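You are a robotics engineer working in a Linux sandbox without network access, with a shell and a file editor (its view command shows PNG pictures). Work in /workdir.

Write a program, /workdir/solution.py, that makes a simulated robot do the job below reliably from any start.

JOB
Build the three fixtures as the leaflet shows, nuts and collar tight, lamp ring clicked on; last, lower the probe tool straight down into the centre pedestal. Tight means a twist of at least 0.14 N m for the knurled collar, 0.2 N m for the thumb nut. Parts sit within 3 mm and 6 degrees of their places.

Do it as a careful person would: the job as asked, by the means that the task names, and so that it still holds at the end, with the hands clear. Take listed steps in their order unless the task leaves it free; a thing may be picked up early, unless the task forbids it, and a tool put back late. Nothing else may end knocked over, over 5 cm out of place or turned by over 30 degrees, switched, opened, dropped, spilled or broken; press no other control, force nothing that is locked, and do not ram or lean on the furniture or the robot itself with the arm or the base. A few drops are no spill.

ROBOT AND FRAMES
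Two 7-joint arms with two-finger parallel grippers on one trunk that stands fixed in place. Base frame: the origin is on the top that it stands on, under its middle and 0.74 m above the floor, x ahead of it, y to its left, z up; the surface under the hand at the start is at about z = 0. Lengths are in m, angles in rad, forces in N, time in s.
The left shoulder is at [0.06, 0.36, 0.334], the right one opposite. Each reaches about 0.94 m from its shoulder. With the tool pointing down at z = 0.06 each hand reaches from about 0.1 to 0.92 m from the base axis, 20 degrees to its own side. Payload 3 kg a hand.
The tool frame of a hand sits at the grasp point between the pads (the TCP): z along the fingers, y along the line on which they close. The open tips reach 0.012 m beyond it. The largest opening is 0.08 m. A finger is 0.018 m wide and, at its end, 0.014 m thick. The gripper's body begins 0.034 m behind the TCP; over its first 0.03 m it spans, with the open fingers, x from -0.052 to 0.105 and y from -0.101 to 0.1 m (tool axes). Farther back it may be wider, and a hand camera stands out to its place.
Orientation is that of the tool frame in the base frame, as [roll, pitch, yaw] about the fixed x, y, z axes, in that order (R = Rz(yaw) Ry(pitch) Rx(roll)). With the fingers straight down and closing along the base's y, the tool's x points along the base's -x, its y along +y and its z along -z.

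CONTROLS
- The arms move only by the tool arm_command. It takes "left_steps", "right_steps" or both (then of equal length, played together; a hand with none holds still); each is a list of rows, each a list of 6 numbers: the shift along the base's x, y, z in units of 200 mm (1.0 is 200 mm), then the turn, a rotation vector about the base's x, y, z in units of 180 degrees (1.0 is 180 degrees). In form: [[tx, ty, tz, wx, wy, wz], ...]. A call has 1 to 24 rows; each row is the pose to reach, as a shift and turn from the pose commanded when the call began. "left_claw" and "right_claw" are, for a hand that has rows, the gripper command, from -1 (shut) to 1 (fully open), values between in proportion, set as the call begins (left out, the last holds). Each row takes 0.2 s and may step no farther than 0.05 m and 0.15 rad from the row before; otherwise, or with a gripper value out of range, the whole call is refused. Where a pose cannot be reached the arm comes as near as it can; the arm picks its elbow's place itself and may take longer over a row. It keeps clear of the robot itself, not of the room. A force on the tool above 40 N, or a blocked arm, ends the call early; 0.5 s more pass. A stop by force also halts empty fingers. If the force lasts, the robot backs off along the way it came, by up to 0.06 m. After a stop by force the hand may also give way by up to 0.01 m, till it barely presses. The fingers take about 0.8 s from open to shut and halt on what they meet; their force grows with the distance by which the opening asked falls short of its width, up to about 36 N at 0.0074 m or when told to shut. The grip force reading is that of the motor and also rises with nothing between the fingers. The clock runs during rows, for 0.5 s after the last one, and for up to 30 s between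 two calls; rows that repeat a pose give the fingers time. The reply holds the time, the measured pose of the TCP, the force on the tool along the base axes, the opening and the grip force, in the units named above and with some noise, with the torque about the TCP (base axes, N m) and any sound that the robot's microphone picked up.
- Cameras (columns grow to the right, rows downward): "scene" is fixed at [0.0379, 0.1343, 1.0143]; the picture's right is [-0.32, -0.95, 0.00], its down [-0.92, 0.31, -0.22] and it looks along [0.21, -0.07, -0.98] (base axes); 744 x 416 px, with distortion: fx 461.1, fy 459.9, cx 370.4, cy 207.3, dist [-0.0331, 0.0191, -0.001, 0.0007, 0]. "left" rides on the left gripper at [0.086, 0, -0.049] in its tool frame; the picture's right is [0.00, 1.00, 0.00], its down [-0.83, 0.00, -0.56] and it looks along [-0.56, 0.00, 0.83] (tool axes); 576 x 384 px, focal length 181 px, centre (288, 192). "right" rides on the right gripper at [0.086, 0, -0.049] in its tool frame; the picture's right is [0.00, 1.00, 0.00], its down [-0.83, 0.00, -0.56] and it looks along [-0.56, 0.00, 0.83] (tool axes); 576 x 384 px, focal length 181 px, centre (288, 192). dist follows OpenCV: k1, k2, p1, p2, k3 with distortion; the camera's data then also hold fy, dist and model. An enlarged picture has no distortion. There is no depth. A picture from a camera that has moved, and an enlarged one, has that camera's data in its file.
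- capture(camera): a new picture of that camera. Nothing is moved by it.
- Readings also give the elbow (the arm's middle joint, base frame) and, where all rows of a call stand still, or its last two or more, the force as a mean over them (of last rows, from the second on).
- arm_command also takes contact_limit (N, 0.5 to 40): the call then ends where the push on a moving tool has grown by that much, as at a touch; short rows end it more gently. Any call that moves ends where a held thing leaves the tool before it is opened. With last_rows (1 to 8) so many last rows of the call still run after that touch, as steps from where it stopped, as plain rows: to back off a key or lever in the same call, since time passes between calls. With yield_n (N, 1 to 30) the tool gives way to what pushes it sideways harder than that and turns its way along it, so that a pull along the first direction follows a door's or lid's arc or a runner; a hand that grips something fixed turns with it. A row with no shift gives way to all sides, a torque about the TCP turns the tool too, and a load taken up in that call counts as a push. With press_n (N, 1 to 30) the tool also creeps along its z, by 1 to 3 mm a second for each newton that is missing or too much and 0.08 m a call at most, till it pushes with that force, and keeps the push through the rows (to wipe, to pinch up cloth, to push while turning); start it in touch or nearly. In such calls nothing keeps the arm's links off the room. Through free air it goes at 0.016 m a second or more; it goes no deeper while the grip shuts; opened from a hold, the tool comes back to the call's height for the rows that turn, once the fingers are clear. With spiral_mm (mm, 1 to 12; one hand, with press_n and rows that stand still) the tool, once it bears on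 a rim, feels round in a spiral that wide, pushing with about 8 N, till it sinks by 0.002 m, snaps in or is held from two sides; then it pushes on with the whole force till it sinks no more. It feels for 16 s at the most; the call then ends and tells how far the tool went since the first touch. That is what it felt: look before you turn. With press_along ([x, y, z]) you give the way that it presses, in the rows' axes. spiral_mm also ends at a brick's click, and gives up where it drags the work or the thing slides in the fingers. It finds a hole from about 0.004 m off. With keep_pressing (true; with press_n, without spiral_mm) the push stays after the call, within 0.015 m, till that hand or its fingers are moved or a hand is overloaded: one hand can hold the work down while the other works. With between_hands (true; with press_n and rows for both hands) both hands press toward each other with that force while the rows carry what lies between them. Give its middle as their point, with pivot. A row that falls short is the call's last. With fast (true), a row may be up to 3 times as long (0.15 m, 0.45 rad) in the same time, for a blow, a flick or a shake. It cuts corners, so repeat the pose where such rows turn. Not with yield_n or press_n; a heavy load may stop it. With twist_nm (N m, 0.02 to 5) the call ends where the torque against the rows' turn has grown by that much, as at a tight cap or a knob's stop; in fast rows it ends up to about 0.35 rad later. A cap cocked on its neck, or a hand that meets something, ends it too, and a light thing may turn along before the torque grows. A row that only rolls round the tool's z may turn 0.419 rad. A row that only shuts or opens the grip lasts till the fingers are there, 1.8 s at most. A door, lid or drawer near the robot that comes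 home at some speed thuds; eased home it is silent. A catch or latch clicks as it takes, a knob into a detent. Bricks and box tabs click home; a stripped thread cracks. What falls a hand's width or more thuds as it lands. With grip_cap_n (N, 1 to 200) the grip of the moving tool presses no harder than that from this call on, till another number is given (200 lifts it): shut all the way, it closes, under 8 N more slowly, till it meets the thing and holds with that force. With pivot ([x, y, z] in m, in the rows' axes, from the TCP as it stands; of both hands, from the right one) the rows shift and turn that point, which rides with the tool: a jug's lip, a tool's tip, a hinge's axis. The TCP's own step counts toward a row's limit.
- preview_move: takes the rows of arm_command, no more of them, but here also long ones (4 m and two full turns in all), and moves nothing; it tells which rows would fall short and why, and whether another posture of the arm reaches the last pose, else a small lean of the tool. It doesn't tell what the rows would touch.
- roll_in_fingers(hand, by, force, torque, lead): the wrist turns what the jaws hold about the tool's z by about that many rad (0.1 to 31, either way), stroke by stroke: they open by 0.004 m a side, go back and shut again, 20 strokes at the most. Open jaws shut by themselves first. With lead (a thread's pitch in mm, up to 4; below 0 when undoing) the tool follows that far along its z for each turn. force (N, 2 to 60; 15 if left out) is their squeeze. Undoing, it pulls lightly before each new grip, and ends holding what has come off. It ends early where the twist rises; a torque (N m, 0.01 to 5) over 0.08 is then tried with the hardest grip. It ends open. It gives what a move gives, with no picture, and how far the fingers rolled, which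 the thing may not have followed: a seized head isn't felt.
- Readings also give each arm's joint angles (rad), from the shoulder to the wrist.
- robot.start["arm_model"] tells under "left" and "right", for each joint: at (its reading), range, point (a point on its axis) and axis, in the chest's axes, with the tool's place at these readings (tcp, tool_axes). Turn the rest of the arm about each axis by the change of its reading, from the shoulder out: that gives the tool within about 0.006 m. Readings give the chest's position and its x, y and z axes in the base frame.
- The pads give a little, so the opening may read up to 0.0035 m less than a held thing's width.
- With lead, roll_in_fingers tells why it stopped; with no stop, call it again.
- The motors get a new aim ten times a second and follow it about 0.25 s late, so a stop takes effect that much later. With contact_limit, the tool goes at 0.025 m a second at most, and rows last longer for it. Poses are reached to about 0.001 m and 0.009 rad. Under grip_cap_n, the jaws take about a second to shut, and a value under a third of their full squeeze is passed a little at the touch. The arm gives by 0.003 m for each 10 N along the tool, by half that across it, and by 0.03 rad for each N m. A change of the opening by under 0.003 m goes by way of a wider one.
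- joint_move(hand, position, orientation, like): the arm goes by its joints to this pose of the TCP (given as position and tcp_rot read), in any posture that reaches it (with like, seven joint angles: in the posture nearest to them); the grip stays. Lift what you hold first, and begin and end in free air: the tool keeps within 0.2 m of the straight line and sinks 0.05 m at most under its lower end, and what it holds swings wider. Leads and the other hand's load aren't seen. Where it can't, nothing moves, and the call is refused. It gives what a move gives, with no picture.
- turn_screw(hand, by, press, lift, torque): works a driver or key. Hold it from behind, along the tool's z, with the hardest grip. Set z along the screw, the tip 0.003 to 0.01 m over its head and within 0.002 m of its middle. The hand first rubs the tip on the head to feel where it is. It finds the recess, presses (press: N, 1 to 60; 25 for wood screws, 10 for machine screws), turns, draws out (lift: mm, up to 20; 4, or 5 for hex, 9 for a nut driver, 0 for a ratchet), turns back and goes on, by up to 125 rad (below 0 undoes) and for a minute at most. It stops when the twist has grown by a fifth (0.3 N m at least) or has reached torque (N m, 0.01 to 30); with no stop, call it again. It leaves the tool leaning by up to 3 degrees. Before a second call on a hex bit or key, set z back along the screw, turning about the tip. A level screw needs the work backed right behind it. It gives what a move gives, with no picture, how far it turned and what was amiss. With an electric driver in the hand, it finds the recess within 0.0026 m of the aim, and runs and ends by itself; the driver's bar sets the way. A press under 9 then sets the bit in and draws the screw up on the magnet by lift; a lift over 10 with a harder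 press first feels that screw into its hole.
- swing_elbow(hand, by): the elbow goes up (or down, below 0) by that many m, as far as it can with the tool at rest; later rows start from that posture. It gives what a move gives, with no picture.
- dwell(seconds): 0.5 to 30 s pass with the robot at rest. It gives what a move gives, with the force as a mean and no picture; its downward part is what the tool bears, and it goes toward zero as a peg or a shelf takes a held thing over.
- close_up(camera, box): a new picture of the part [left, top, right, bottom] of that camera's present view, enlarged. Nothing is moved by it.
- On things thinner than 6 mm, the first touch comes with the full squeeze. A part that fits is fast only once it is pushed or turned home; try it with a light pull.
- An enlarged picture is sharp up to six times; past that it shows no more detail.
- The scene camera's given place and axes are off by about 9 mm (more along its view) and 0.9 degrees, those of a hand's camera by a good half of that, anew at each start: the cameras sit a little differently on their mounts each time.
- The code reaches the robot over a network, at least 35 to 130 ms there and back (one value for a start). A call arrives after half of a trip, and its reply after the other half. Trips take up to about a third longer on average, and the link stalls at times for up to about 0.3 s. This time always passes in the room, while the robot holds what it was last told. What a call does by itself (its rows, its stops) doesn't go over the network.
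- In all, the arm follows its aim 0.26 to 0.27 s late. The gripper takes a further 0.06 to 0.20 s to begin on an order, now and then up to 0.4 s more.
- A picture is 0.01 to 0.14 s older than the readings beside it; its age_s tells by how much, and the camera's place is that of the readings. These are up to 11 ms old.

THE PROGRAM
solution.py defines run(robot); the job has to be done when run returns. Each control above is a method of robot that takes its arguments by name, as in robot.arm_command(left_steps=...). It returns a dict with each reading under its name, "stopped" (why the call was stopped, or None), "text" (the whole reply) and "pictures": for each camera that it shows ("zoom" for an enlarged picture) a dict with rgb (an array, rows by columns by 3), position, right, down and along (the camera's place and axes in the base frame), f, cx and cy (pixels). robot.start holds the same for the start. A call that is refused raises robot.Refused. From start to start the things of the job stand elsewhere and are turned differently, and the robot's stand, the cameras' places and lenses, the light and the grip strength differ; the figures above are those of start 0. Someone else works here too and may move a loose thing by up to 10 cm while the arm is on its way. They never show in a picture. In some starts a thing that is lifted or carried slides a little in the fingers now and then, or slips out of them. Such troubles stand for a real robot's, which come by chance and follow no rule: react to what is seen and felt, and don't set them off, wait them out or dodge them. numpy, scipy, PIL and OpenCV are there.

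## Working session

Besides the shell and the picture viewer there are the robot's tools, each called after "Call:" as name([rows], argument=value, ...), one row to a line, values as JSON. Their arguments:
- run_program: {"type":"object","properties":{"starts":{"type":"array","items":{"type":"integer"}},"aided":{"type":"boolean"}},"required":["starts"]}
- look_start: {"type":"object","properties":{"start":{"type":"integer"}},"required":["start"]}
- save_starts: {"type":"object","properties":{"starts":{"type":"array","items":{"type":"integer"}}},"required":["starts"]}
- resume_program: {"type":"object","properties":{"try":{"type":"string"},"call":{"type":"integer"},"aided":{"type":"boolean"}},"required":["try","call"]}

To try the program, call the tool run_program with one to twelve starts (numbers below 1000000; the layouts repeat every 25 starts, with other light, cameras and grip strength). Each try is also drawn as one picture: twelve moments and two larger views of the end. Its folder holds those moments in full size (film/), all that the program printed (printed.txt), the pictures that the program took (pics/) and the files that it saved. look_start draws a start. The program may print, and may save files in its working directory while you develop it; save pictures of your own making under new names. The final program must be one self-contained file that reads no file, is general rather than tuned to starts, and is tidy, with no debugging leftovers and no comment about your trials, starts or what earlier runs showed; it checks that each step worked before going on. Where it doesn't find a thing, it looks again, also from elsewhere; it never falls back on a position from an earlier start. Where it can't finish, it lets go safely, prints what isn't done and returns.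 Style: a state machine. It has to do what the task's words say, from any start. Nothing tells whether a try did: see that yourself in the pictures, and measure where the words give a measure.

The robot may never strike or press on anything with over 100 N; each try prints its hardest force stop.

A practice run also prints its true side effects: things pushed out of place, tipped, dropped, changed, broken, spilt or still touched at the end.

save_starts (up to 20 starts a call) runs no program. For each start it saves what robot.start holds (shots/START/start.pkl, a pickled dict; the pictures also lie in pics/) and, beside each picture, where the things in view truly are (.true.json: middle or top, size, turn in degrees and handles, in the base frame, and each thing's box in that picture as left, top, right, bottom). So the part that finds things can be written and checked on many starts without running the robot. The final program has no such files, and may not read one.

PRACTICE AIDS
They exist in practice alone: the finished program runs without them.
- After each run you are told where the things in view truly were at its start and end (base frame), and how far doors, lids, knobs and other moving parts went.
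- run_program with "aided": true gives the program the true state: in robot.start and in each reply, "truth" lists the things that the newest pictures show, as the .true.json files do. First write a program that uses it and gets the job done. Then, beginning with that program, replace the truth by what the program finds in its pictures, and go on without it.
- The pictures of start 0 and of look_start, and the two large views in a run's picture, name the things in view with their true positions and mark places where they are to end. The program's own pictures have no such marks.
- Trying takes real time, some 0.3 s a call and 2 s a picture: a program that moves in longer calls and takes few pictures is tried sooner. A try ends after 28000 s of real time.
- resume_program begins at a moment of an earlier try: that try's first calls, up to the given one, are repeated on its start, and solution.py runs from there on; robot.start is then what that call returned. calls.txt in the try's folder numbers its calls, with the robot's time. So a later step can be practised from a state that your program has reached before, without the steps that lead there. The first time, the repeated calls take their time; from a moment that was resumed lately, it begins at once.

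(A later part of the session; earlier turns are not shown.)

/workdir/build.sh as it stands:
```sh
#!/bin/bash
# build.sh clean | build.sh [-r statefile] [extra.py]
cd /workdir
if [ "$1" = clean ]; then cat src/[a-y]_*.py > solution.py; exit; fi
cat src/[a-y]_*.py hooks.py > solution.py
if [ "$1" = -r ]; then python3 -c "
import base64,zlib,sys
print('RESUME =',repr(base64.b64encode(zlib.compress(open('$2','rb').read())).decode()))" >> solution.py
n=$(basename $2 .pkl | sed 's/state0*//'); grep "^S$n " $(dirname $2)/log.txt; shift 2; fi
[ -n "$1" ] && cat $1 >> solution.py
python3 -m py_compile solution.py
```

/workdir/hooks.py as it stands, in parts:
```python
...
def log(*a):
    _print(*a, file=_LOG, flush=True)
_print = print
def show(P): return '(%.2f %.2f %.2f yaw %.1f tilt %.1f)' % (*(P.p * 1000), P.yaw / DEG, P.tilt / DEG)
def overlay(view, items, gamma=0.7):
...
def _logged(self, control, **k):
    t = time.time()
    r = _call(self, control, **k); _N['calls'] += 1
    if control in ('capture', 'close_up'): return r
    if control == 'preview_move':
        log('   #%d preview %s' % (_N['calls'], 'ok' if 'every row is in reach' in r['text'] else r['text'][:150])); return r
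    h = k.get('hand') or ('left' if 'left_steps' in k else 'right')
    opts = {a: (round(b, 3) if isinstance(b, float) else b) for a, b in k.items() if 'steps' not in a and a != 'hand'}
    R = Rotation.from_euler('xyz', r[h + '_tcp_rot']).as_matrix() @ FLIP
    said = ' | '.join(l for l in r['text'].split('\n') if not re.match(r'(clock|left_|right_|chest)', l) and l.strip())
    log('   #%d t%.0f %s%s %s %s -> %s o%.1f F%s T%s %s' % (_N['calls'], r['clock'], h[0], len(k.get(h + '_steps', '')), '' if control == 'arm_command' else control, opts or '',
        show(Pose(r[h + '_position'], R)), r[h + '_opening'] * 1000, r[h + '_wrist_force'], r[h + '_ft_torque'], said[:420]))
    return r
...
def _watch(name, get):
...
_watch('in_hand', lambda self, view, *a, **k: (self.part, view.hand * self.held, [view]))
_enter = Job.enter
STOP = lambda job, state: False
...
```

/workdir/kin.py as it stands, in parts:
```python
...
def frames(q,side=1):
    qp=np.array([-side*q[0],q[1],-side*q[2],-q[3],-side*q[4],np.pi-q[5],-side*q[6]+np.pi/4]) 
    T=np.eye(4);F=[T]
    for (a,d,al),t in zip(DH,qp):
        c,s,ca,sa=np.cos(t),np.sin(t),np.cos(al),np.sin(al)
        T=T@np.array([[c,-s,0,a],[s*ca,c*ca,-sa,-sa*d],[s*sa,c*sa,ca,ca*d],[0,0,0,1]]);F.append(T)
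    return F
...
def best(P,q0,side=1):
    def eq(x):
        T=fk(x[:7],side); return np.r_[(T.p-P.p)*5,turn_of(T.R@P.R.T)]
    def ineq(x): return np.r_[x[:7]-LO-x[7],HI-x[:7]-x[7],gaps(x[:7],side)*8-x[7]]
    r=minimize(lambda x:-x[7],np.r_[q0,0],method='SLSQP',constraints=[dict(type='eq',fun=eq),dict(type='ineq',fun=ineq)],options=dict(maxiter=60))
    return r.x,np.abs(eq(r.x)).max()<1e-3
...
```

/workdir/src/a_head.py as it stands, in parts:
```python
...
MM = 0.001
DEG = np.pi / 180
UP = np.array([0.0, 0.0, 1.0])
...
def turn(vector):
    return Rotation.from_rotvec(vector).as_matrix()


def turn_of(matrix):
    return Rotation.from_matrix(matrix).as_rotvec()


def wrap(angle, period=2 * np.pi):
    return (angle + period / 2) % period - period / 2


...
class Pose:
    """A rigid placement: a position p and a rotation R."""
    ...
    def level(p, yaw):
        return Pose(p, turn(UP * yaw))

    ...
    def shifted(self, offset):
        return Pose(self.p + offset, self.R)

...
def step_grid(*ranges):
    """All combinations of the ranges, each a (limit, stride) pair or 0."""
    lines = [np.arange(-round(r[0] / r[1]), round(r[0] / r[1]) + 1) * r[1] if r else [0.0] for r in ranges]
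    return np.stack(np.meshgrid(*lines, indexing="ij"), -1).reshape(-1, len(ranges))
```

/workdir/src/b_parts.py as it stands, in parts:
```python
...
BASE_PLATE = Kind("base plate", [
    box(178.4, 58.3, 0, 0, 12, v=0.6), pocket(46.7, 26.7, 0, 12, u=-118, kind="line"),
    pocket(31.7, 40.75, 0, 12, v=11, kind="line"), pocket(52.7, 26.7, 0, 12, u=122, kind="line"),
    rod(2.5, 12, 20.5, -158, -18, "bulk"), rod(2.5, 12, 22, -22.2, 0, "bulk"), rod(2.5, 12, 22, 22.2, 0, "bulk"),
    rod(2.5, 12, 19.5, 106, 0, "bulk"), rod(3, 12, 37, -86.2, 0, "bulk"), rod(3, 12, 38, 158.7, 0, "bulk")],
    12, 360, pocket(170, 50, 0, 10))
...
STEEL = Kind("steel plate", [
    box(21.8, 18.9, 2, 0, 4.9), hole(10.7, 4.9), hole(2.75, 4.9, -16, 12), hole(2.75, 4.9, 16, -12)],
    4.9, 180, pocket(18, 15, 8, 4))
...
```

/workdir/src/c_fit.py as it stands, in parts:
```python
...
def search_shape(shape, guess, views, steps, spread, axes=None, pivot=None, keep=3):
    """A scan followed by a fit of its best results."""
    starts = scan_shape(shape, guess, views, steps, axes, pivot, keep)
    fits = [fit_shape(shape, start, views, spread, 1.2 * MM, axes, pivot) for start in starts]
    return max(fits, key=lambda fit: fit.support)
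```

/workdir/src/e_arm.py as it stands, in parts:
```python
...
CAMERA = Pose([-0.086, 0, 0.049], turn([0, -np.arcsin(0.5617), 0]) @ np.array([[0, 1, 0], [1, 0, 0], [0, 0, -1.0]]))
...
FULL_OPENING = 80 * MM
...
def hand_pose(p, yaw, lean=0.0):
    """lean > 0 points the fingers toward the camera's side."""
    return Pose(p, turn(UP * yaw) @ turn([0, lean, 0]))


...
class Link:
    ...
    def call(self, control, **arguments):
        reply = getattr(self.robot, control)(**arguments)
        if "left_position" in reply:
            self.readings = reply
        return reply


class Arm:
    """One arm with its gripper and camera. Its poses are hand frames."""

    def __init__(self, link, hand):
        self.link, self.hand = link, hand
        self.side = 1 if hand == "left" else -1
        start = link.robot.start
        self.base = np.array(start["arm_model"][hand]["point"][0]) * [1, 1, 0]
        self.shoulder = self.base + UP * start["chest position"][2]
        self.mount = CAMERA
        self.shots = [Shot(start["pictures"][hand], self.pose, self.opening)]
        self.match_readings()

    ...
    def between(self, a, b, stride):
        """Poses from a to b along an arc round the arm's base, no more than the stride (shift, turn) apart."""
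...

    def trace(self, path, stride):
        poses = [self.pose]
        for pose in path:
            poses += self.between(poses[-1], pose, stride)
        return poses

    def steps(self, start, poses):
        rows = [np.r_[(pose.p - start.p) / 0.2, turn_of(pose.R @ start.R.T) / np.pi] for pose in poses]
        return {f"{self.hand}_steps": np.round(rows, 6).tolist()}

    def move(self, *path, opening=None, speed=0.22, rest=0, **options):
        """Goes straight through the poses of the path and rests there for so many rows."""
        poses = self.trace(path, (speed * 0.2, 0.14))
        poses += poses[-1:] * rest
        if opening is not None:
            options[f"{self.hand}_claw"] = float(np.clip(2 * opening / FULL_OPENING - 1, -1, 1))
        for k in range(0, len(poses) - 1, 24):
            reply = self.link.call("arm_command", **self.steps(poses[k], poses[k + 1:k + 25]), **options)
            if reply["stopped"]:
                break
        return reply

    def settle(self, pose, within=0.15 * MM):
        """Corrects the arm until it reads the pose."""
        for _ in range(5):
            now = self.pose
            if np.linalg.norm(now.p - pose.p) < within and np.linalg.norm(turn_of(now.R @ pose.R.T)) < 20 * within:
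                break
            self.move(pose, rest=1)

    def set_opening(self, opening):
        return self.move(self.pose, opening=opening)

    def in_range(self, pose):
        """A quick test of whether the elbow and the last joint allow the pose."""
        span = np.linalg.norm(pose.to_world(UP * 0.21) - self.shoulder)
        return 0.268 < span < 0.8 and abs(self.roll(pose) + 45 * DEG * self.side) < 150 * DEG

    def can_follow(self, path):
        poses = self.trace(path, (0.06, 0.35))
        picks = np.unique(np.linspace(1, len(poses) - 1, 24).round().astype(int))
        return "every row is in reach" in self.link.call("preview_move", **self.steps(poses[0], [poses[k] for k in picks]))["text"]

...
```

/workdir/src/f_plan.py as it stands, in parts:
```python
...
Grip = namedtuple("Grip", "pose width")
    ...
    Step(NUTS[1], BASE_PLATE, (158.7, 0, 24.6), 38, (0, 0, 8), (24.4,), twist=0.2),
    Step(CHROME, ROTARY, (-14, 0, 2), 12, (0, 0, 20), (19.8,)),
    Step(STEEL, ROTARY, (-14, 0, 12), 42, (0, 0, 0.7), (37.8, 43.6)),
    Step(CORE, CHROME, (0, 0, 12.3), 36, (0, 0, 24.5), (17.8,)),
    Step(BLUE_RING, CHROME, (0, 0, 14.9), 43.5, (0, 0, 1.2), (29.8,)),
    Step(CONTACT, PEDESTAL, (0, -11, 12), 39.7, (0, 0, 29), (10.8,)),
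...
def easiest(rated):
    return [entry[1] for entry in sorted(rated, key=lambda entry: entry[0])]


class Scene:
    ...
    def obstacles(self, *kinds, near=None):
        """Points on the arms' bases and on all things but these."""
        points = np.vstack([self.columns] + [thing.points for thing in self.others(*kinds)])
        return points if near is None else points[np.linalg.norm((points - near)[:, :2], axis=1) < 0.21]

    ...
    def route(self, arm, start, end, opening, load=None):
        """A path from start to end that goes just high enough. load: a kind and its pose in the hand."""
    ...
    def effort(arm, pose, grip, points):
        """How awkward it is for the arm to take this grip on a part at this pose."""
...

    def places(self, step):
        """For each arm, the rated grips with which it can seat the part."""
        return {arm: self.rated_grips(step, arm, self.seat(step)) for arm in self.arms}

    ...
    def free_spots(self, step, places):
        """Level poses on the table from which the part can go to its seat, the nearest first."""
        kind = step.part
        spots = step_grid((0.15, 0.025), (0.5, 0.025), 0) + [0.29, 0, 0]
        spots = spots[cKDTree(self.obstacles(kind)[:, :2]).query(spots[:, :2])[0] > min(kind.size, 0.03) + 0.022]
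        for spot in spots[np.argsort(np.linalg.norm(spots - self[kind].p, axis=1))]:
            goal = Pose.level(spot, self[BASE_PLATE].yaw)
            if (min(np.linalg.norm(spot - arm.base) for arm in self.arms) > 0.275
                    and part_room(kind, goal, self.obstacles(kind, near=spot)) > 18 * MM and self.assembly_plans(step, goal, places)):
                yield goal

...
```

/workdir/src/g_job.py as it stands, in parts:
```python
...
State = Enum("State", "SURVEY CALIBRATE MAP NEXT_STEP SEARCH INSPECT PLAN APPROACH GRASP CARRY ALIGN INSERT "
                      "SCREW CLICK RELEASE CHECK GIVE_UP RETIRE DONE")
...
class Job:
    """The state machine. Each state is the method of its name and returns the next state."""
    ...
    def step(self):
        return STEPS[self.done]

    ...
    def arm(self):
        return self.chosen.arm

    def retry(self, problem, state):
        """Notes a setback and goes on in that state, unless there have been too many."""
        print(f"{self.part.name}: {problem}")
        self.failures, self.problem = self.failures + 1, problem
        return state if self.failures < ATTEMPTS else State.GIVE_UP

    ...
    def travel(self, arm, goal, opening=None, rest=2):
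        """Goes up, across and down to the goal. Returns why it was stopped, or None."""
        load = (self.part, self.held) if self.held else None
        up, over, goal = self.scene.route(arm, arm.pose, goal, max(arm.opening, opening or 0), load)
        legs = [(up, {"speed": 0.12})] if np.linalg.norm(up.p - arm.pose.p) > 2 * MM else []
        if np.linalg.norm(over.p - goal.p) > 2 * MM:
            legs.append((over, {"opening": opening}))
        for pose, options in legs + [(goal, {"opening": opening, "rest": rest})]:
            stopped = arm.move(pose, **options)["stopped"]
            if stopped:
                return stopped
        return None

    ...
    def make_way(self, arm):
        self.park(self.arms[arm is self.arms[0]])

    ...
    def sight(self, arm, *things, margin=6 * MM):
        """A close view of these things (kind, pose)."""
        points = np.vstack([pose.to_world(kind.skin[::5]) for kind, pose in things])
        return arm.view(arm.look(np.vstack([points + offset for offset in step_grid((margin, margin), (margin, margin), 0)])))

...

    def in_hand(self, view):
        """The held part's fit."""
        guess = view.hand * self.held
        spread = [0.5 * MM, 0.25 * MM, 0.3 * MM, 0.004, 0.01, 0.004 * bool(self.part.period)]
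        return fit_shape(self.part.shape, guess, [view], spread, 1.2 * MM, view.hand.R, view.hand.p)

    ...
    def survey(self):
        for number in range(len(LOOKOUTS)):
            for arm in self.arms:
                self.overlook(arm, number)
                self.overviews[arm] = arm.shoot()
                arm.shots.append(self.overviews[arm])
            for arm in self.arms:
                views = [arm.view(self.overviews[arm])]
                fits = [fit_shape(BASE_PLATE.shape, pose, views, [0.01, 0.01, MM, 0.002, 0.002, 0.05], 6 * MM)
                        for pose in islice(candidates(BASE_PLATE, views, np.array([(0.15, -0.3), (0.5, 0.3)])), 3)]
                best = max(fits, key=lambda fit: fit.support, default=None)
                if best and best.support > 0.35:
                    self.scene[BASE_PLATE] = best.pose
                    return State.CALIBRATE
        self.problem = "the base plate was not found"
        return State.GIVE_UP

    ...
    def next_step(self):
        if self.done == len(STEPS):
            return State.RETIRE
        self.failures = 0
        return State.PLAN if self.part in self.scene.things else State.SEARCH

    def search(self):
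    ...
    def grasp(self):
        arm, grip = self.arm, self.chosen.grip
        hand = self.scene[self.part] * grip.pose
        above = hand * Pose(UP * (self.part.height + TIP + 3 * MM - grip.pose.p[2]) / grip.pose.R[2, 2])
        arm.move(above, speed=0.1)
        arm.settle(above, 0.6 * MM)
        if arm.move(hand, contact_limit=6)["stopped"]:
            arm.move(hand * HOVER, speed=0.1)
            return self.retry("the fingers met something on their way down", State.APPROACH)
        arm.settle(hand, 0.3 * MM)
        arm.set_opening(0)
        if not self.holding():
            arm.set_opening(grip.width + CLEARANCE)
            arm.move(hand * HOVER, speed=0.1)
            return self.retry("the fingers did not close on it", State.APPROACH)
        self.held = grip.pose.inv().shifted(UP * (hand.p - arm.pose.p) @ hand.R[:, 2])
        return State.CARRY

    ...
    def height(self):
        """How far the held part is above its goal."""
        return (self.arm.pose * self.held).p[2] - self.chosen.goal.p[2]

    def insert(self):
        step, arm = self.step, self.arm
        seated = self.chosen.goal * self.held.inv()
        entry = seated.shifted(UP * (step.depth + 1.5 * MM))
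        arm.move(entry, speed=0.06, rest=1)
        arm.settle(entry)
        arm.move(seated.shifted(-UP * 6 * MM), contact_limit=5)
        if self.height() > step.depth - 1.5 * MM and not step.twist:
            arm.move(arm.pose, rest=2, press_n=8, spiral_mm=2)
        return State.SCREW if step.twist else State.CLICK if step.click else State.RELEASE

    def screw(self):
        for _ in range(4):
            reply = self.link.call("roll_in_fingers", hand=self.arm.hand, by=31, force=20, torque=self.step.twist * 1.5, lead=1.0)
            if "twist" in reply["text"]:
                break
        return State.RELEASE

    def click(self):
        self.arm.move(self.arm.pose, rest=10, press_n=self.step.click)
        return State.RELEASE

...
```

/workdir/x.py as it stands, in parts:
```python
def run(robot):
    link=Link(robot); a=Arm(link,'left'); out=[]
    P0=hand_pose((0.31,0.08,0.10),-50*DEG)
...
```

```bash
cd /workdir; python3 - <<'E'
s=open('src/e_arm.py').read()
old=s[s.index("    def trace(self"):s.index("    def set_opening")]
new='''    def trace(self, path, stride):
        poses = [self.aim]
        for pose in path:
            poses += self.between(poses[-1], pose, stride)
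        return poses

    def steps(self, start, poses):
        rows = [np.r_[(pose.p - start.p) / 0.2, turn_of(pose.R @ start.R.T) / np.pi] for pose in poses]
        return {f"{self.hand}_steps": np.round(rows, 6).tolist()}

    def move(self, *path, opening=None, speed=0.22, rest=0, **options):
        """Goes through the poses of the path and rests there for so many rows. Returns why it was stopped, or None."""
        poses = self.trace(path, (speed * 0.2, 0.14))
        poses += poses[-1:] * rest
        if opening is not None:
            options[f"{self.hand}_claw"] = float(np.clip(2 * opening / FULL_OPENING - 1, -1, 1))
        for k in range(0, len(poses) - 1, 24):
            stopped = self.link.call("arm_command", **self.steps(poses[k], poses[k + 1:k + 25]), **options)["stopped"]
            if stopped:
                break
        self.aim = poses[-1]
        if stopped or "press_n" in options or np.linalg.norm(self.aim.p - self.pose.p) > 5 * MM:
            self.aim = self.pose
        return stopped

    def settle(self, pose):
        """Goes to the pose and corrects what is missing, as finely as the arm steps."""
        self.move(pose, speed=0.08, rest=1)
        for _ in range(3):
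            shift, swing = self.pose.p - pose.p, turn_of(self.pose.R @ pose.R.T)
            shift, swing = shift * (np.abs(shift) > 0.65 * MM), swing * (np.abs(swing) > 0.4 * DEG)
            if not (shift.any() or swing.any()):
                break
            self.aim = Pose(pose.p + shift, turn(swing) @ pose.R)
            self.move(pose)

'''
s=s.replace(old,new)
s=s.replace("return self.move(self.pose, opening=opening)","return self.move(self.aim, opening=opening)")
s=s.replace("        self.mount = CAMERA\n","        self.mount, self.aim = CAMERA, self.pose\n")
s=s.replace('"""One arm with its gripper and camera. Its poses are hand frames."""','"""One arm with its gripper and camera. Its poses are hand frames; aim is the one last commanded."""')
open('src/e_arm.py','w').write(s)

s=open('src/g_job.py').read()
s=s.replace('''arm.move(pose, **options)["stopped"]''','arm.move(pose, **options)')
s=s.replace("self.scene.route(arm, arm.pose, goal,","self.scene.route(arm, arm.aim, goal,").replace("np.linalg.norm(up.p - arm.pose.p)","np.linalg.norm(up.p - arm.aim.p)")
s=s.replace("self.scene[BASE_PLATE] = best.pose","self.scene[BASE_PLATE] = Pose.level(best.pose.p * [1, 1, 0], best.pose.yaw)")
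s=s.replace("[0.01, 0.01, MM, 0.002, 0.002, 0.05]","[0.01, 0.01, 0, 0, 0, 0.05]")
s=s.replace('''        arm.move(above, speed=0.1)
        arm.settle(above, 0.6 * MM)
        if arm.move(hand, contact_limit=6)["stopped"]:''','''        arm.settle(above)
        if arm.move(hand, contact_limit=6):''')
s=s.replace("        arm.settle(hand, 0.3 * MM)\n","")
s=s.replace('''        arm.move(entry, speed=0.06, rest=1)
        arm.settle(entry)
        arm.move(seated.shifted(-UP * 6 * MM), contact_limit=5)
        if self.height() > step.depth - 1.5 * MM and not step.twist:
            arm.move(arm.pose, rest=2, press_n=8, spiral_mm=2)
''','''        arm.settle(entry)
        arm.move(seated.shifted(-UP * 6 * MM), contact_limit=7)
        if self.height() > 1.0 * MM and not step.twist:
            arm.move(arm.aim, rest=2, press_n=10, spiral_mm=2)
''')
s=s.replace("self.arm.move(self.arm.pose, rest=10","self.arm.move(self.arm.aim, rest=10")
s=s.replace('''            if "twist" in reply["text"]:
                break
''','''            self.arm.aim = self.arm.pose
            if reply["stopped"]:
                break
''')
open('src/g_job.py','w').write(s)
s=open('src/f_plan.py').read()
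s=s.replace("step_grid((0.15, 0.025), (0.5, 0.025), 0)","step_grid((0.15, 0.025), (0.475, 0.025), 0)")
open('src/f_plan.py','w').write(s)
s=open('hooks.py').read()
s=s.replace("(clock|left_|right_|chest)","(clock|left_|right_|chest|left joints|right joints)")
s=s.replace("    log('   #%d t%.0f","    said = said.replace('the force on the tool changed by as much as was asked; the commanded pose now lies on the row\\'s line, as far as the tool came', 'TOUCH').replace('stopped in row', 'stop row').replace(' (right hand)', '').replace(' (left hand)', '')\n    log(('  *' if said or 'press_n' in k or 'contact_limit' in k or control != 'arm_command' else '   ') + '#%d t%.0f")
s=s.replace("'(%.2f %.2f %.2f yaw %.1f tilt %.1f)'","'(%.1f %.1f %.1f y%.1f t%.1f)'")
s=s.replace("str(","str(")
open('hooks.py','w').write(s)
E
cat > lg <<'E'
#!/bin/bash
# compact log of the newest (or given) try
d=${1:-$(ls -d runs/*_start* | tail -1)}; grep -E "^S[0-9]+ #[0-9]+ (APPROACH|RELEASE|SEARCH|GIVE|DRAG|INSPECT)|^  \*|FIT|PRINT|Trace|Error|File|preview [lr]" $d/log.txt | sed -E "s/'//g; s/contact_limit/cl/; s/ T\[[^]]*\]//; s/ real [0-9]+//" | cut -c1-${W:-260}
E
chmod +x lg; echo 'STOP = lambda job, state: job.done == 6' > x.py; ./build.sh x.py
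```

```text
(no output)
```

Call:
run_program(starts=[3])

```text
start 3: the program ran to its end; ended at 680 s after 208 calls; force stops 0; side effects: none; picture: runs/017_start3/film.png
truly, at the start (base frame, m): rotary base middle [0.136, 0.098, 0.009], turned -124.0 degrees; steel plate middle [0.323, 0.257, 0.004], turned -94.0 degrees; chrome barrel middle [0.405, 0.288, 0.022], turned -90.0 degrees; blue ring middle [0.234, 0.194, 0.005], turned -59.0 degrees; brass core middle [0.405, 0.246, 0.02], turned -90.0 degrees; trial key tool middle [0.405, -0.325, 0.056], turned -90.0 degrees; pedestal block middle [0.318, -0.467, 0.02], turned -74.0 degrees; green cell middle [0.422, 0.374, 0.013], turned -102.0 degrees; spring contact middle [0.405, 0.204, 0.024], turned -90.0 degrees; pedestal barrel middle [0.405, 0.162, 0.035], turned -90.0 degrees; trial probe tool middle [0.405, -0.269, 0.047], turned -90.0 degrees; nest base middle [0.249, -0.306, 0.006], turned -98.0 degrees; reader housing middle [0.337, -0.328, 0.007], turned -101.0 degrees; trial stylus tool middle [0.405, -0.381, 0.047], turned -90.0 degrees; knurled collar middle [0.226, 0.26, 0.007], turned -88.0 degrees; lamp ring middle [0.297, 0.406, 0.005], turned -109.0 degrees
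truly, at the end (base frame, m): rotary base middle [0.31, 0.068, 0.021], turned -90.0 degrees; steel plate middle [0.323, 0.257, 0.004], turned -94.0 degrees; chrome barrel middle [0.309, 0.081, 0.034], turned -90.0 degrees; blue ring middle [0.234, 0.194, 0.005], turned -59.0 degrees; brass core middle [0.405, 0.246, 0.02], turned -90.0 degrees; trial key tool middle [0.405, -0.325, 0.056], turned -90.0 degrees; pedestal block middle [0.321, -0.05, 0.032], turned -90.0 degrees; green cell middle [0.422, 0.374, 0.013], turned -102.0 degrees; spring contact middle [0.405, 0.204, 0.024], turned -90.0 degrees; pedestal barrel middle [0.405, 0.162, 0.035], turned -90.0 degrees; trial probe tool middle [0.405, -0.269, 0.047], turned -90.0 degrees; nest base middle [0.31, -0.172, 0.018], turned -90.0 degrees; reader housing middle [0.337, -0.328, 0.007], turned -101.0 degrees; trial stylus tool middle [0.405, -0.381, 0.047], turned -90.0 degrees; knurled collar middle [0.226, 0.26, 0.007], turned -88.0 degrees; lamp ring middle [0.297, 0.406, 0.005], turned -109.0 degrees
nest base: the fingers met something on their way down
```

```bash
cd /workdir; grep "base plate" runs/017*/log.txt; W=520 ./lg
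```

```text
     base plate (309.8 -50.3 0.0 y-90.0 t0.0)
   #41 preview left hand would fall short: row 20 (row 20: the arm would meet the robots body; short by 0.024 m and 0.087 rad; another posture of the arm reaches th
S6 #42 APPROACH rotary base right grip (0.0 0.0 14.0 y180.0 t0.0) w52 goal (309.7 67.8 12.0 y-90.0 t0.0) final
  FIT1 refine rotary base sup 0.99 n306 d=[ 1.1   0.31 -0.26] (135.9 98.0 -0.3 y-123.7 t0.1)
  FIT2 refine rotary base sup 0.58 n305 d=[ 1.1   0.3  -0.25] (135.9 97.9 -0.3 y56.3 t0.1)
  *#48 t105 r1  {cl: 6} -> (135.9 97.3 14.2 y56.2 t0.3) o60.2 F[0.6, 0.6, 0.4] 
  FIT3 in_hand rotary base sup 0.89 n187 d=[-0.53  0.79  0.05] (306.4 69.2 52.4 y-89.9 t0.1)
  *#57 t116 r1  {cl: 7} -> (310.1 67.8 26.5 y90.0 t0.1) o51.4 F[0.4, -1.1, 3.0] stop row 1: the force on the tool changed by as much as was asked; the commanded pose now lies on the rows line, as far along as the tool got
S11 #57 RELEASE rotary base height -0.02
  FIT4 refine rotary base sup 0.94 n298 d=[-0.46 -0.   -0.23] (309.7 68.0 11.7 y-89.9 t0.1)
S15 #61 APPROACH pedestal block right grip (0.0 -11.0 30.0 y90.0 t0.0) w27 goal (320.8 -50.3 12.0 y-90.0 t0.0) final
  FIT5 refine pedestal block sup 0.88 n412 d=[ 0.44 -0.5   0.06] (318.4 -467.4 0.1 y-73.5 t0.1)
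  FIT6 refine pedestal block sup 0.51 n404 d=[ 0.43 -0.5   0.1 ] (318.4 -467.4 0.1 y106.5 t0.0)
  *#69 t133 r1  {cl: 6} -> (306.9 -468.4 31.4 y16.5 t0.0) o34.5 F[0.3, -0.8, -1.6] 
  FIT7 in_hand pedestal block sup 0.52 n300 d=[0.46 0.96 0.03] (320.7 -52.1 38.3 y-90.3 t0.4)
  *#77 t144 r1  {cl: 7} -> (310.2 -49.5 52.9 y-0.1 t0.6) o26.9 F[-0.4, 0.8, -1.0] stop row 1: the force on the tool changed by as much as was asked; the commanded pose now lies on the rows line, as far along as the tool got
  *#78 t147 r3  {press_n: 10, spiral_mm: 2} -> (309.8 -49.9 43.4 y-0.0 t0.2) o26.9 F[-1.8, 0.5, 0.6] the right tool went since the first touch: [-0.0001, -0.0003, -0.0086] | stop row 3: it sank and bears again, or is held from two sides; the commanded pose is now the measured one
S20 #78 RELEASE pedestal block height 0.05
  FIT8 refine pedestal block sup 0.80 n391 d=[1.49 0.35 0.11] (321.3 -49.9 12.2 y-89.9 t0.1)
   #84 preview left hand would fall short: row 16, 17, 18, 19, 20, 21 (row 16: the arm would meet the other arm; short by 0.061 m and 0.087 rad; another posture of t
S24 #85 APPROACH nest base right grip (0.0 0.0 15.3 y180.0 t35.0) w52 goal (190.0 -100.0 0.0 y-90.0 t0.0) STAGE
  FIT9 refine nest base sup 0.88 n246 d=[ 0.1  -0.48 -0.14] (249.2 -306.2 -0.1 y-97.6 t0.0)
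  FIT10 refine nest base sup 0.67 n246 d=[ 0.17 -0.48 -0.15] (249.3 -306.2 -0.1 y82.2 t0.0)
  *#90 t167 r1  {cl: 6} -> (249.3 -305.4 15.4 y82.6 t35.0) o60.0 F[-0.3, -0.8, 1.0] stop row 1: the force on the tool changed by as much as was asked; the commanded pose now lies on the rows line, as far along as the tool got
PRINT nest base: the fingers met something on their way down
S26 #91 APPROACH nest base right grip (0.0 0.0 15.3 y180.0 t35.0) w52 goal (190.0 -100.0 0.0 y-90.0 t0.0) STAGE
  FIT11 refine nest base sup 0.89 n246 d=[ 0.04 -0.27 -0.1 ] (249.2 -306.4 -0.2 y-97.5 t0.0)
  FIT12 refine nest base sup 0.68 n246 d=[ 0.12 -0.3  -0.15] (249.3 -306.5 -0.3 y82.3 t0.1)
  *#98 t175 r1  {cl: 6} -> (248.4 -307.2 15.5 y82.1 t35.0) o60.0 F[-0.5, -0.7, 0.2] 
  *#103 t183 r1  {cl: 3} -> (190.6 -100.7 15.2 y89.6 t35.1) o51.3 F[0.3, -0.8, 0.6] stop row 1: the force on the tool changed by as much as was asked; the commanded pose now lies on the rows line, as far along as the tool got
S29 #103 RELEASE nest base height -0.14
  FIT13 refine nest base sup 0.91 n246 d=[-0.24  1.83 -0.08] (190.6 -99.3 -0.2 y-90.1 t0.0)
   #107 preview right hand would fall short: row 12 (row 12: the arm cant take that pose from this posture; short by 0.047 m and 0.0 rad; another posture of the arm 
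S32 #110 APPROACH nest base left grip (0.0 0.0 14.0 y0.0 t0.0) w52 goal (309.8 -172.4 12.0 y-90.0 t0.0) final
  FIT14 refine nest base sup 1.00 n278 d=[ 0.28  0.13 -0.04] (190.9 -99.1 -0.3 y-90.1 t0.2)
  FIT15 refine nest base sup 0.71 n278 d=[ 0.28  0.1  -0.14] (190.9 -99.2 -0.4 y89.9 t0.1)
  *#116 t206 l1  {cl: 6} -> (190.3 -99.2 13.4 y-90.2 t0.2) o59.8 F[0.6, 0.4, 0.4] 
  FIT16 in_hand nest base sup 0.99 n142 d=[-0.13 -0.08 -0.24] (310.4 -173.5 54.9 y-90.3 t0.3)
  *#123 t215 l1  {cl: 7} -> (309.6 -171.7 25.3 y-89.9 t0.6) o51.2 F[0.5, -0.7, 0.4] stop row 1: the force on the tool changed by as much as was asked; the commanded pose now lies on the rows line, as far along as the tool got
S37 #123 RELEASE nest base height -0.59
  FIT17 refine nest base sup 0.99 n257 d=[ 0.06  0.3  -0.02] (309.8 -171.9 11.4 y-90.1 t0.0)
S41 #127 APPROACH first thumb nut left grip (0.0 0.0 20.0 y-15.0 t0.0) w24 goal (309.7 35.9 24.0 y-30.0 t0.0) final
  FIT18 refine first thumb nut sup 0.98 n252 d=[0.36 0.57 0.02] (484.0 379.3 0.0 y0.0 t0.0)
  *#134 t231 l1  {cl: 6} -> (484.0 378.8 18.7 y-15.0 t0.3) o32.2 F[0.1, -0.6, 0.3] 
  FIT19 in_hand first thumb nut sup 0.57 n226 d=[-0.52  0.3  -0.45] (308.6 36.3 50.1 y-29.9 t0.3)
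  *#142 t241 l1  {cl: 7} -> (309.6 36.6 48.6 y-44.7 t0.4) o23.8 F[2.5, 2.8, 2.9] stop row 1: the force on the tool changed by as much as was asked; the commanded pose now lies on the rows line, as far along as the tool got
  *#143 t306 l0 roll_in_fingers {by: 31, force: 20, torque: 0.3, lead: 1.0} -> (310.2 35.9 45.3 y135.2 t0.8) o38.5 F[0.2, 0.6, -0.4] fingers rolled: 18.85 | strokes: 7
  *#144 t370 l0 roll_in_fingers {by: 31, force: 20, torque: 0.3, lead: 1.0} -> (310.0 35.9 42.5 y134.7 t0.7) o38.7 F[-0.2, -0.7, -0.4] fingers rolled: 15.708 | strokes: 6
  *#145 t432 l0 roll_in_fingers {by: 31, force: 20, torque: 0.3, lead: 1.0} -> (310.1 36.1 42.0 y-120.5 t0.4) o38.7 F[-0.1, -0.1, -0.4] fingers rolled: 10.664 | strokes: 6 | stopped: the twist at the wrist rose to the torque asked for
S47 #145 RELEASE first thumb nut height -0.73
  FIT20 refine first thumb nut sup 0.98 n254 d=[-1.35  1.21  0.12] (309.5 35.4 23.4 y-30.0 t0.0)
S51 #151 APPROACH second thumb nut right grip (0.0 0.0 21.4 y-15.0 t25.0) w24 goal (440.0 -450.0 0.0 y-11.0 t0.0) STAGE
  FIT21 refine second thumb nut sup 1.00 n177 d=[ 0.45 -0.56 -0.01] (463.1 -377.0 -0.0 y0.0 t0.0)
  *#157 t452 r1  {cl: 6} -> (461.9 -378.0 21.2 y-14.9 t24.9) o32.4 F[-0.9, 0.4, 0.0] 
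  *#161 t457 r1  {cl: 3} -> (437.9 -451.8 21.3 y-25.9 t24.7) o23.6 F[0.1, 0.5, -0.3] stop row 1: the force on the tool changed by as much as was asked; the commanded pose now lies on the rows line, as far along as the tool got
S54 #161 RELEASE second thumb nut height -0.02
  FIT22 refine second thumb nut sup 1.00 n173 d=[ 0.38 -0.4  -0.01] (438.7 -452.2 -0.0 y-11.0 t0.0)
S57 #165 APPROACH second thumb nut right grip (0.0 0.0 20.0 y-15.0 t0.0) w24 goal (309.8 -209.0 24.6 y30.0 t0.0) final
  FIT23 refine second thumb nut sup 0.89 n250 d=[-0.3   0.27  0.05] (438.4 -451.9 0.0 y-11.0 t0.0)
  *#173 t468 r1  {cl: 6} -> (438.0 -452.6 19.8 y-26.1 t0.0) o32.7 F[-0.2, 0.4, -0.6] 
  FIT24 in_hand second thumb nut sup 0.93 n210 d=[ 0.17 -0.14 -0.17] (309.5 -209.5 55.0 y30.0 t0.3)
  *#181 t480 r1  {cl: 7} -> (309.7 -209.2 50.1 y15.1 t0.3) o23.6 F[-0.6, -1.3, 0.4] stop row 1: the force on the tool changed by as much as was asked; the commanded pose now lies on the rows line, as far along as the tool got
  *#182 t544 r0 roll_in_fingers {by: 31, force: 20, torque: 0.3, lead: 1.0} -> (310.2 -208.8 48.1 y-125.0 t0.6) o38.0 F[0.6, -1.0, 0.1] fingers rolled: 18.151 | strokes: 7
  *#183 t608 r0 roll_in_fingers {by: 31, force: 20, torque: 0.3, lead: 1.0} -> (309.9 -209.1 45.5 y-125.2 t0.2) o37.9 F[-0.5, 0.4, 0.0] fingers rolled: 15.708 | strokes: 6
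  *#184 t646 r0 roll_in_fingers {by: 31, force: 20, torque: 0.3, lead: 1.0} -> (310.0 -209.0 44.7 y-64.5 t0.0) o37.5 F[0.7, -1.0, -0.3] fingers rolled: 5.201 | strokes: 4 | stopped: the twist at the wrist rose to the torque asked for
S63 #184 RELEASE second thumb nut height 0.15
  FIT25 refine second thumb nut sup 0.95 n250 d=[-0.55  0.5   0.01] (309.6 -208.8 24.8 y30.0 t0.0)
S67 #190 APPROACH chrome barrel left grip (0.0 0.0 32.0 y30.0 t0.0) w20 goal (309.7 82.0 13.7 y-90.0 t0.0) final
  FIT26 refine chrome barrel sup 0.94 n260 d=[ 0.52  1.27 -0.07] (404.6 289.2 4.0 y-90.0 t0.1)
  *#196 t663 l1  {cl: 6} -> (404.1 289.5 35.9 y-59.7 t0.2) o27.7 F[1.0, -0.3, 0.1] 
  FIT27 in_hand chrome barrel sup 0.71 n242 d=[ 0.04 -0.05 -0.21] (308.5 81.5 40.4 y-89.8 t0.3)
  FIT28 refine rotary base sup 0.96 n284 d=[ 0.45 -0.81 -0.09] (310.2 67.2 11.7 y-90.0 t0.2)
  *#204 t672 l1  {cl: 7} -> (310.0 81.3 56.4 y-59.8 t0.2) o19.3 F[-1.2, 0.0, 0.8] stop row 1: the force on the tool changed by as much as was asked; the commanded pose now lies on the rows line, as far along as the tool got
  *#205 t677 l3  {press_n: 10, spiral_mm: 2} -> (308.6 82.7 48.4 y-59.8 t0.7) o19.2 F[0.7, -0.2, 1.3] the left tool went since the first touch: [-0.0015, 0.0014, -0.0079] | stop row 3: it sank and bears again, or is held from two sides; the commanded pose is now the measured one
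S72 #205 RELEASE chrome barrel height 2.45
  FIT29 refine chrome barrel sup 0.98 n266 d=[-0.1  -0.95  0.01] (308.8 81.8 16.1 y-90.0 t0.1)
```

```bash
cd /workdir; python3 - <<'E'
s=open('src/f_plan.py').read()
s=s.replace("(-14, 0, 2), 12","(-14, 0, 4), 12").replace("(-14, 0, 12), 42","(-14, 0, 12), 40").replace("CHROME, (0, 0, 14.9)","CHROME, (0, 0, 12.9)")
s=s.replace('''    def places(self, step):''','''    def viewpoints(self, kind):
        """Arms and hand poses from which to look closely at a thing, the easiest first."""
        spot = Pose(self[kind].p * [1, 1, 0])
        points = self.obstacles(near=spot.p)
        views = [(arm, Grip(hand_pose((0, 0, 0), way * DEG, lean * DEG) * Pose(UP * (0.07 + kind.height)), 0.04))
                 for arm in self.arms for way in range(0, 360, 30) for lean in (0, 20, 40)]
        rated = [(self.effort(arm, spot, grip, points), (arm, spot * grip.pose)) for arm, grip in views]
        return easiest(entry for entry in rated if entry[0] < np.inf)

    def places(self, step):''')
open('src/f_plan.py','w').write(s)
s=open('src/g_job.py').read()
s=s.replace('''        return State.PLAN if self.part in self.scene.things else State.SEARCH
''','''        if self.part not in self.scene.things:
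            return State.SEARCH
        return State.INSPECT if self.part is STEEL else State.PLAN

    def inspect(self):
        """Measures the part from two sides, since it may lie at a slant."""
        guess, views = self.scene[self.part], []
        for arm, pose in self.scene.viewpoints(self.part):
            if views and (len(views) == 2 or abs(wrap(pose.yaw - views[0].hand.yaw)) < 55 * DEG):
                continue
            self.make_way(arm)
            if arm.can_follow(self.scene.route(arm, arm.aim, pose, arm.opening)) and not self.travel(arm, pose):
                views.append(self.sight(arm, (self.part, guess), margin=15 * MM))
        fit = self.slanted(self.part, guess, views)
        if fit.support < 0.45:
            return self.retry("it is not where it was", State.SEARCH)
        self.scene[self.part] = fit.pose
        return State.PLAN
''')
s=s.replace('''    def in_hand(self''','''    def slanted(self, kind, guess, views):
        """The pose of a thing that may lie on or against another."""
        level = Pose.level(np.r_[guess.p[:2], 6 * MM], guess.yaw)
        steps = step_grid((7.5 * MM, 1.5 * MM), (7.5 * MM, 1.5 * MM), (6 * MM, 1.5 * MM), (24 * DEG, 8 * DEG), (24 * DEG, 8 * DEG), 0)
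        return search_shape(kind.shape, level, views, steps, [3 * MM] * 3 + [0.15] * 3, level.R, keep=6)

    def in_hand(self''')
open('src/g_job.py','w').write(s)
s=open('hooks.py').read()
s=s.replace("_enter = Job.enter","_watch('slanted', lambda self, kind, guess, views: (kind, guess, views))\n_enter = Job.enter")
s=s.replace('''said = said.replace('the force on the tool changed by as much as was asked; the commanded pose now lies on the row\\'s line, as far as the tool came', 'TOUCH')''','''said = re.sub('the force on the tool changed by as much as was asked[^|]*', 'TOUCH', said).replace('; the commanded pose is now the measured one', '').replace(' tool went since the first touch', '').replace('it sank and bears again, or is held from two sides', 'SANK')''')
open('hooks.py','w').write(s)
E
grep -n "TOUCH" hooks.py | cut -c1-150; echo '' > x.py; ./build.sh -r runs/017_start3/state072.pkl x.py
```

```text
45:    said = re.sub('the force on the tool changed by as much as was asked[^|]*', 'TOUCH', said).replace('; the commanded pose is now the measured on
S72 #205 RELEASE chrome barrel real 589 height 2.45
```

Call:
resume_program(try="017_start3", call=205)

```text
start 3: the program ran to its end; ended at 962 s after 185 calls; force stops 2, the hardest at 40 N; side effects: none; picture: runs/018_start3/film.png
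truly, at the start (base frame, m): rotary base middle [0.136, 0.098, 0.009], turned -124.0 degrees; steel plate middle [0.323, 0.257, 0.004], turned -94.0 degrees; chrome barrel middle [0.405, 0.288, 0.022], turned -90.0 degrees; blue ring middle [0.234, 0.194, 0.005], turned -59.0 degrees; brass core middle [0.405, 0.246, 0.02], turned -90.0 degrees; trial key tool middle [0.405, -0.325, 0.056], turned -90.0 degrees; pedestal block middle [0.318, -0.467, 0.02], turned -74.0 degrees; green cell middle [0.422, 0.374, 0.013], turned -102.0 degrees; spring contact middle [0.405, 0.204, 0.024], turned -90.0 degrees; pedestal barrel middle [0.405, 0.162, 0.035], turned -90.0 degrees; trial probe tool middle [0.405, -0.269, 0.047], turned -90.0 degrees; nest base middle [0.249, -0.306, 0.006], turned -98.0 degrees; reader housing middle [0.337, -0.328, 0.007], turned -101.0 degrees; trial stylus tool middle [0.405, -0.381, 0.047], turned -90.0 degrees; knurled collar middle [0.226, 0.26, 0.007], turned -88.0 degrees; lamp ring middle [0.297, 0.406, 0.005], turned -109.0 degrees
truly, at the end (base frame, m): rotary base middle [0.31, 0.068, 0.021], turned -90.0 degrees; steel plate middle [0.31, 0.082, 0.027], turned -90.0 degrees; chrome barrel middle [0.31, 0.083, 0.034], turned -90.0 degrees; blue ring middle [0.309, 0.083, 0.034], turned -29.0 degrees; brass core middle [0.31, 0.083, 0.045], turned -88.0 degrees; pedestal block middle [0.321, -0.05, 0.032], turned -90.0 degrees; green cell middle [0.346, -0.051, 0.031], turned -102.0 degrees; spring contact middle [0.31, -0.05, 0.042], turned -90.0 degrees; pedestal barrel middle [0.31, -0.05, 0.063], turned -91.0 degrees; trial probe tool middle [0.405, -0.269, 0.047], turned -90.0 degrees; nest base middle [0.31, -0.172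, 0.018], turned -90.0 degrees; reader housing middle [0.337, -0.328, 0.007], turned -101.0 degrees; knurled collar middle [0.31, -0.05, 0.056], turned 116.0 degrees; lamp ring middle [0.297, 0.406, 0.005], turned -109.0 degrees; thumb nut middle [0.31, 0.036, 0.033], turned 57.0 degrees; leaflet middle [0.59, 0.022, 0.133], turned -87.0 degrees
Stopped: no way to grip it
Not done: lamp ring, reader housing, key tool, stylus tool, probe tool
```

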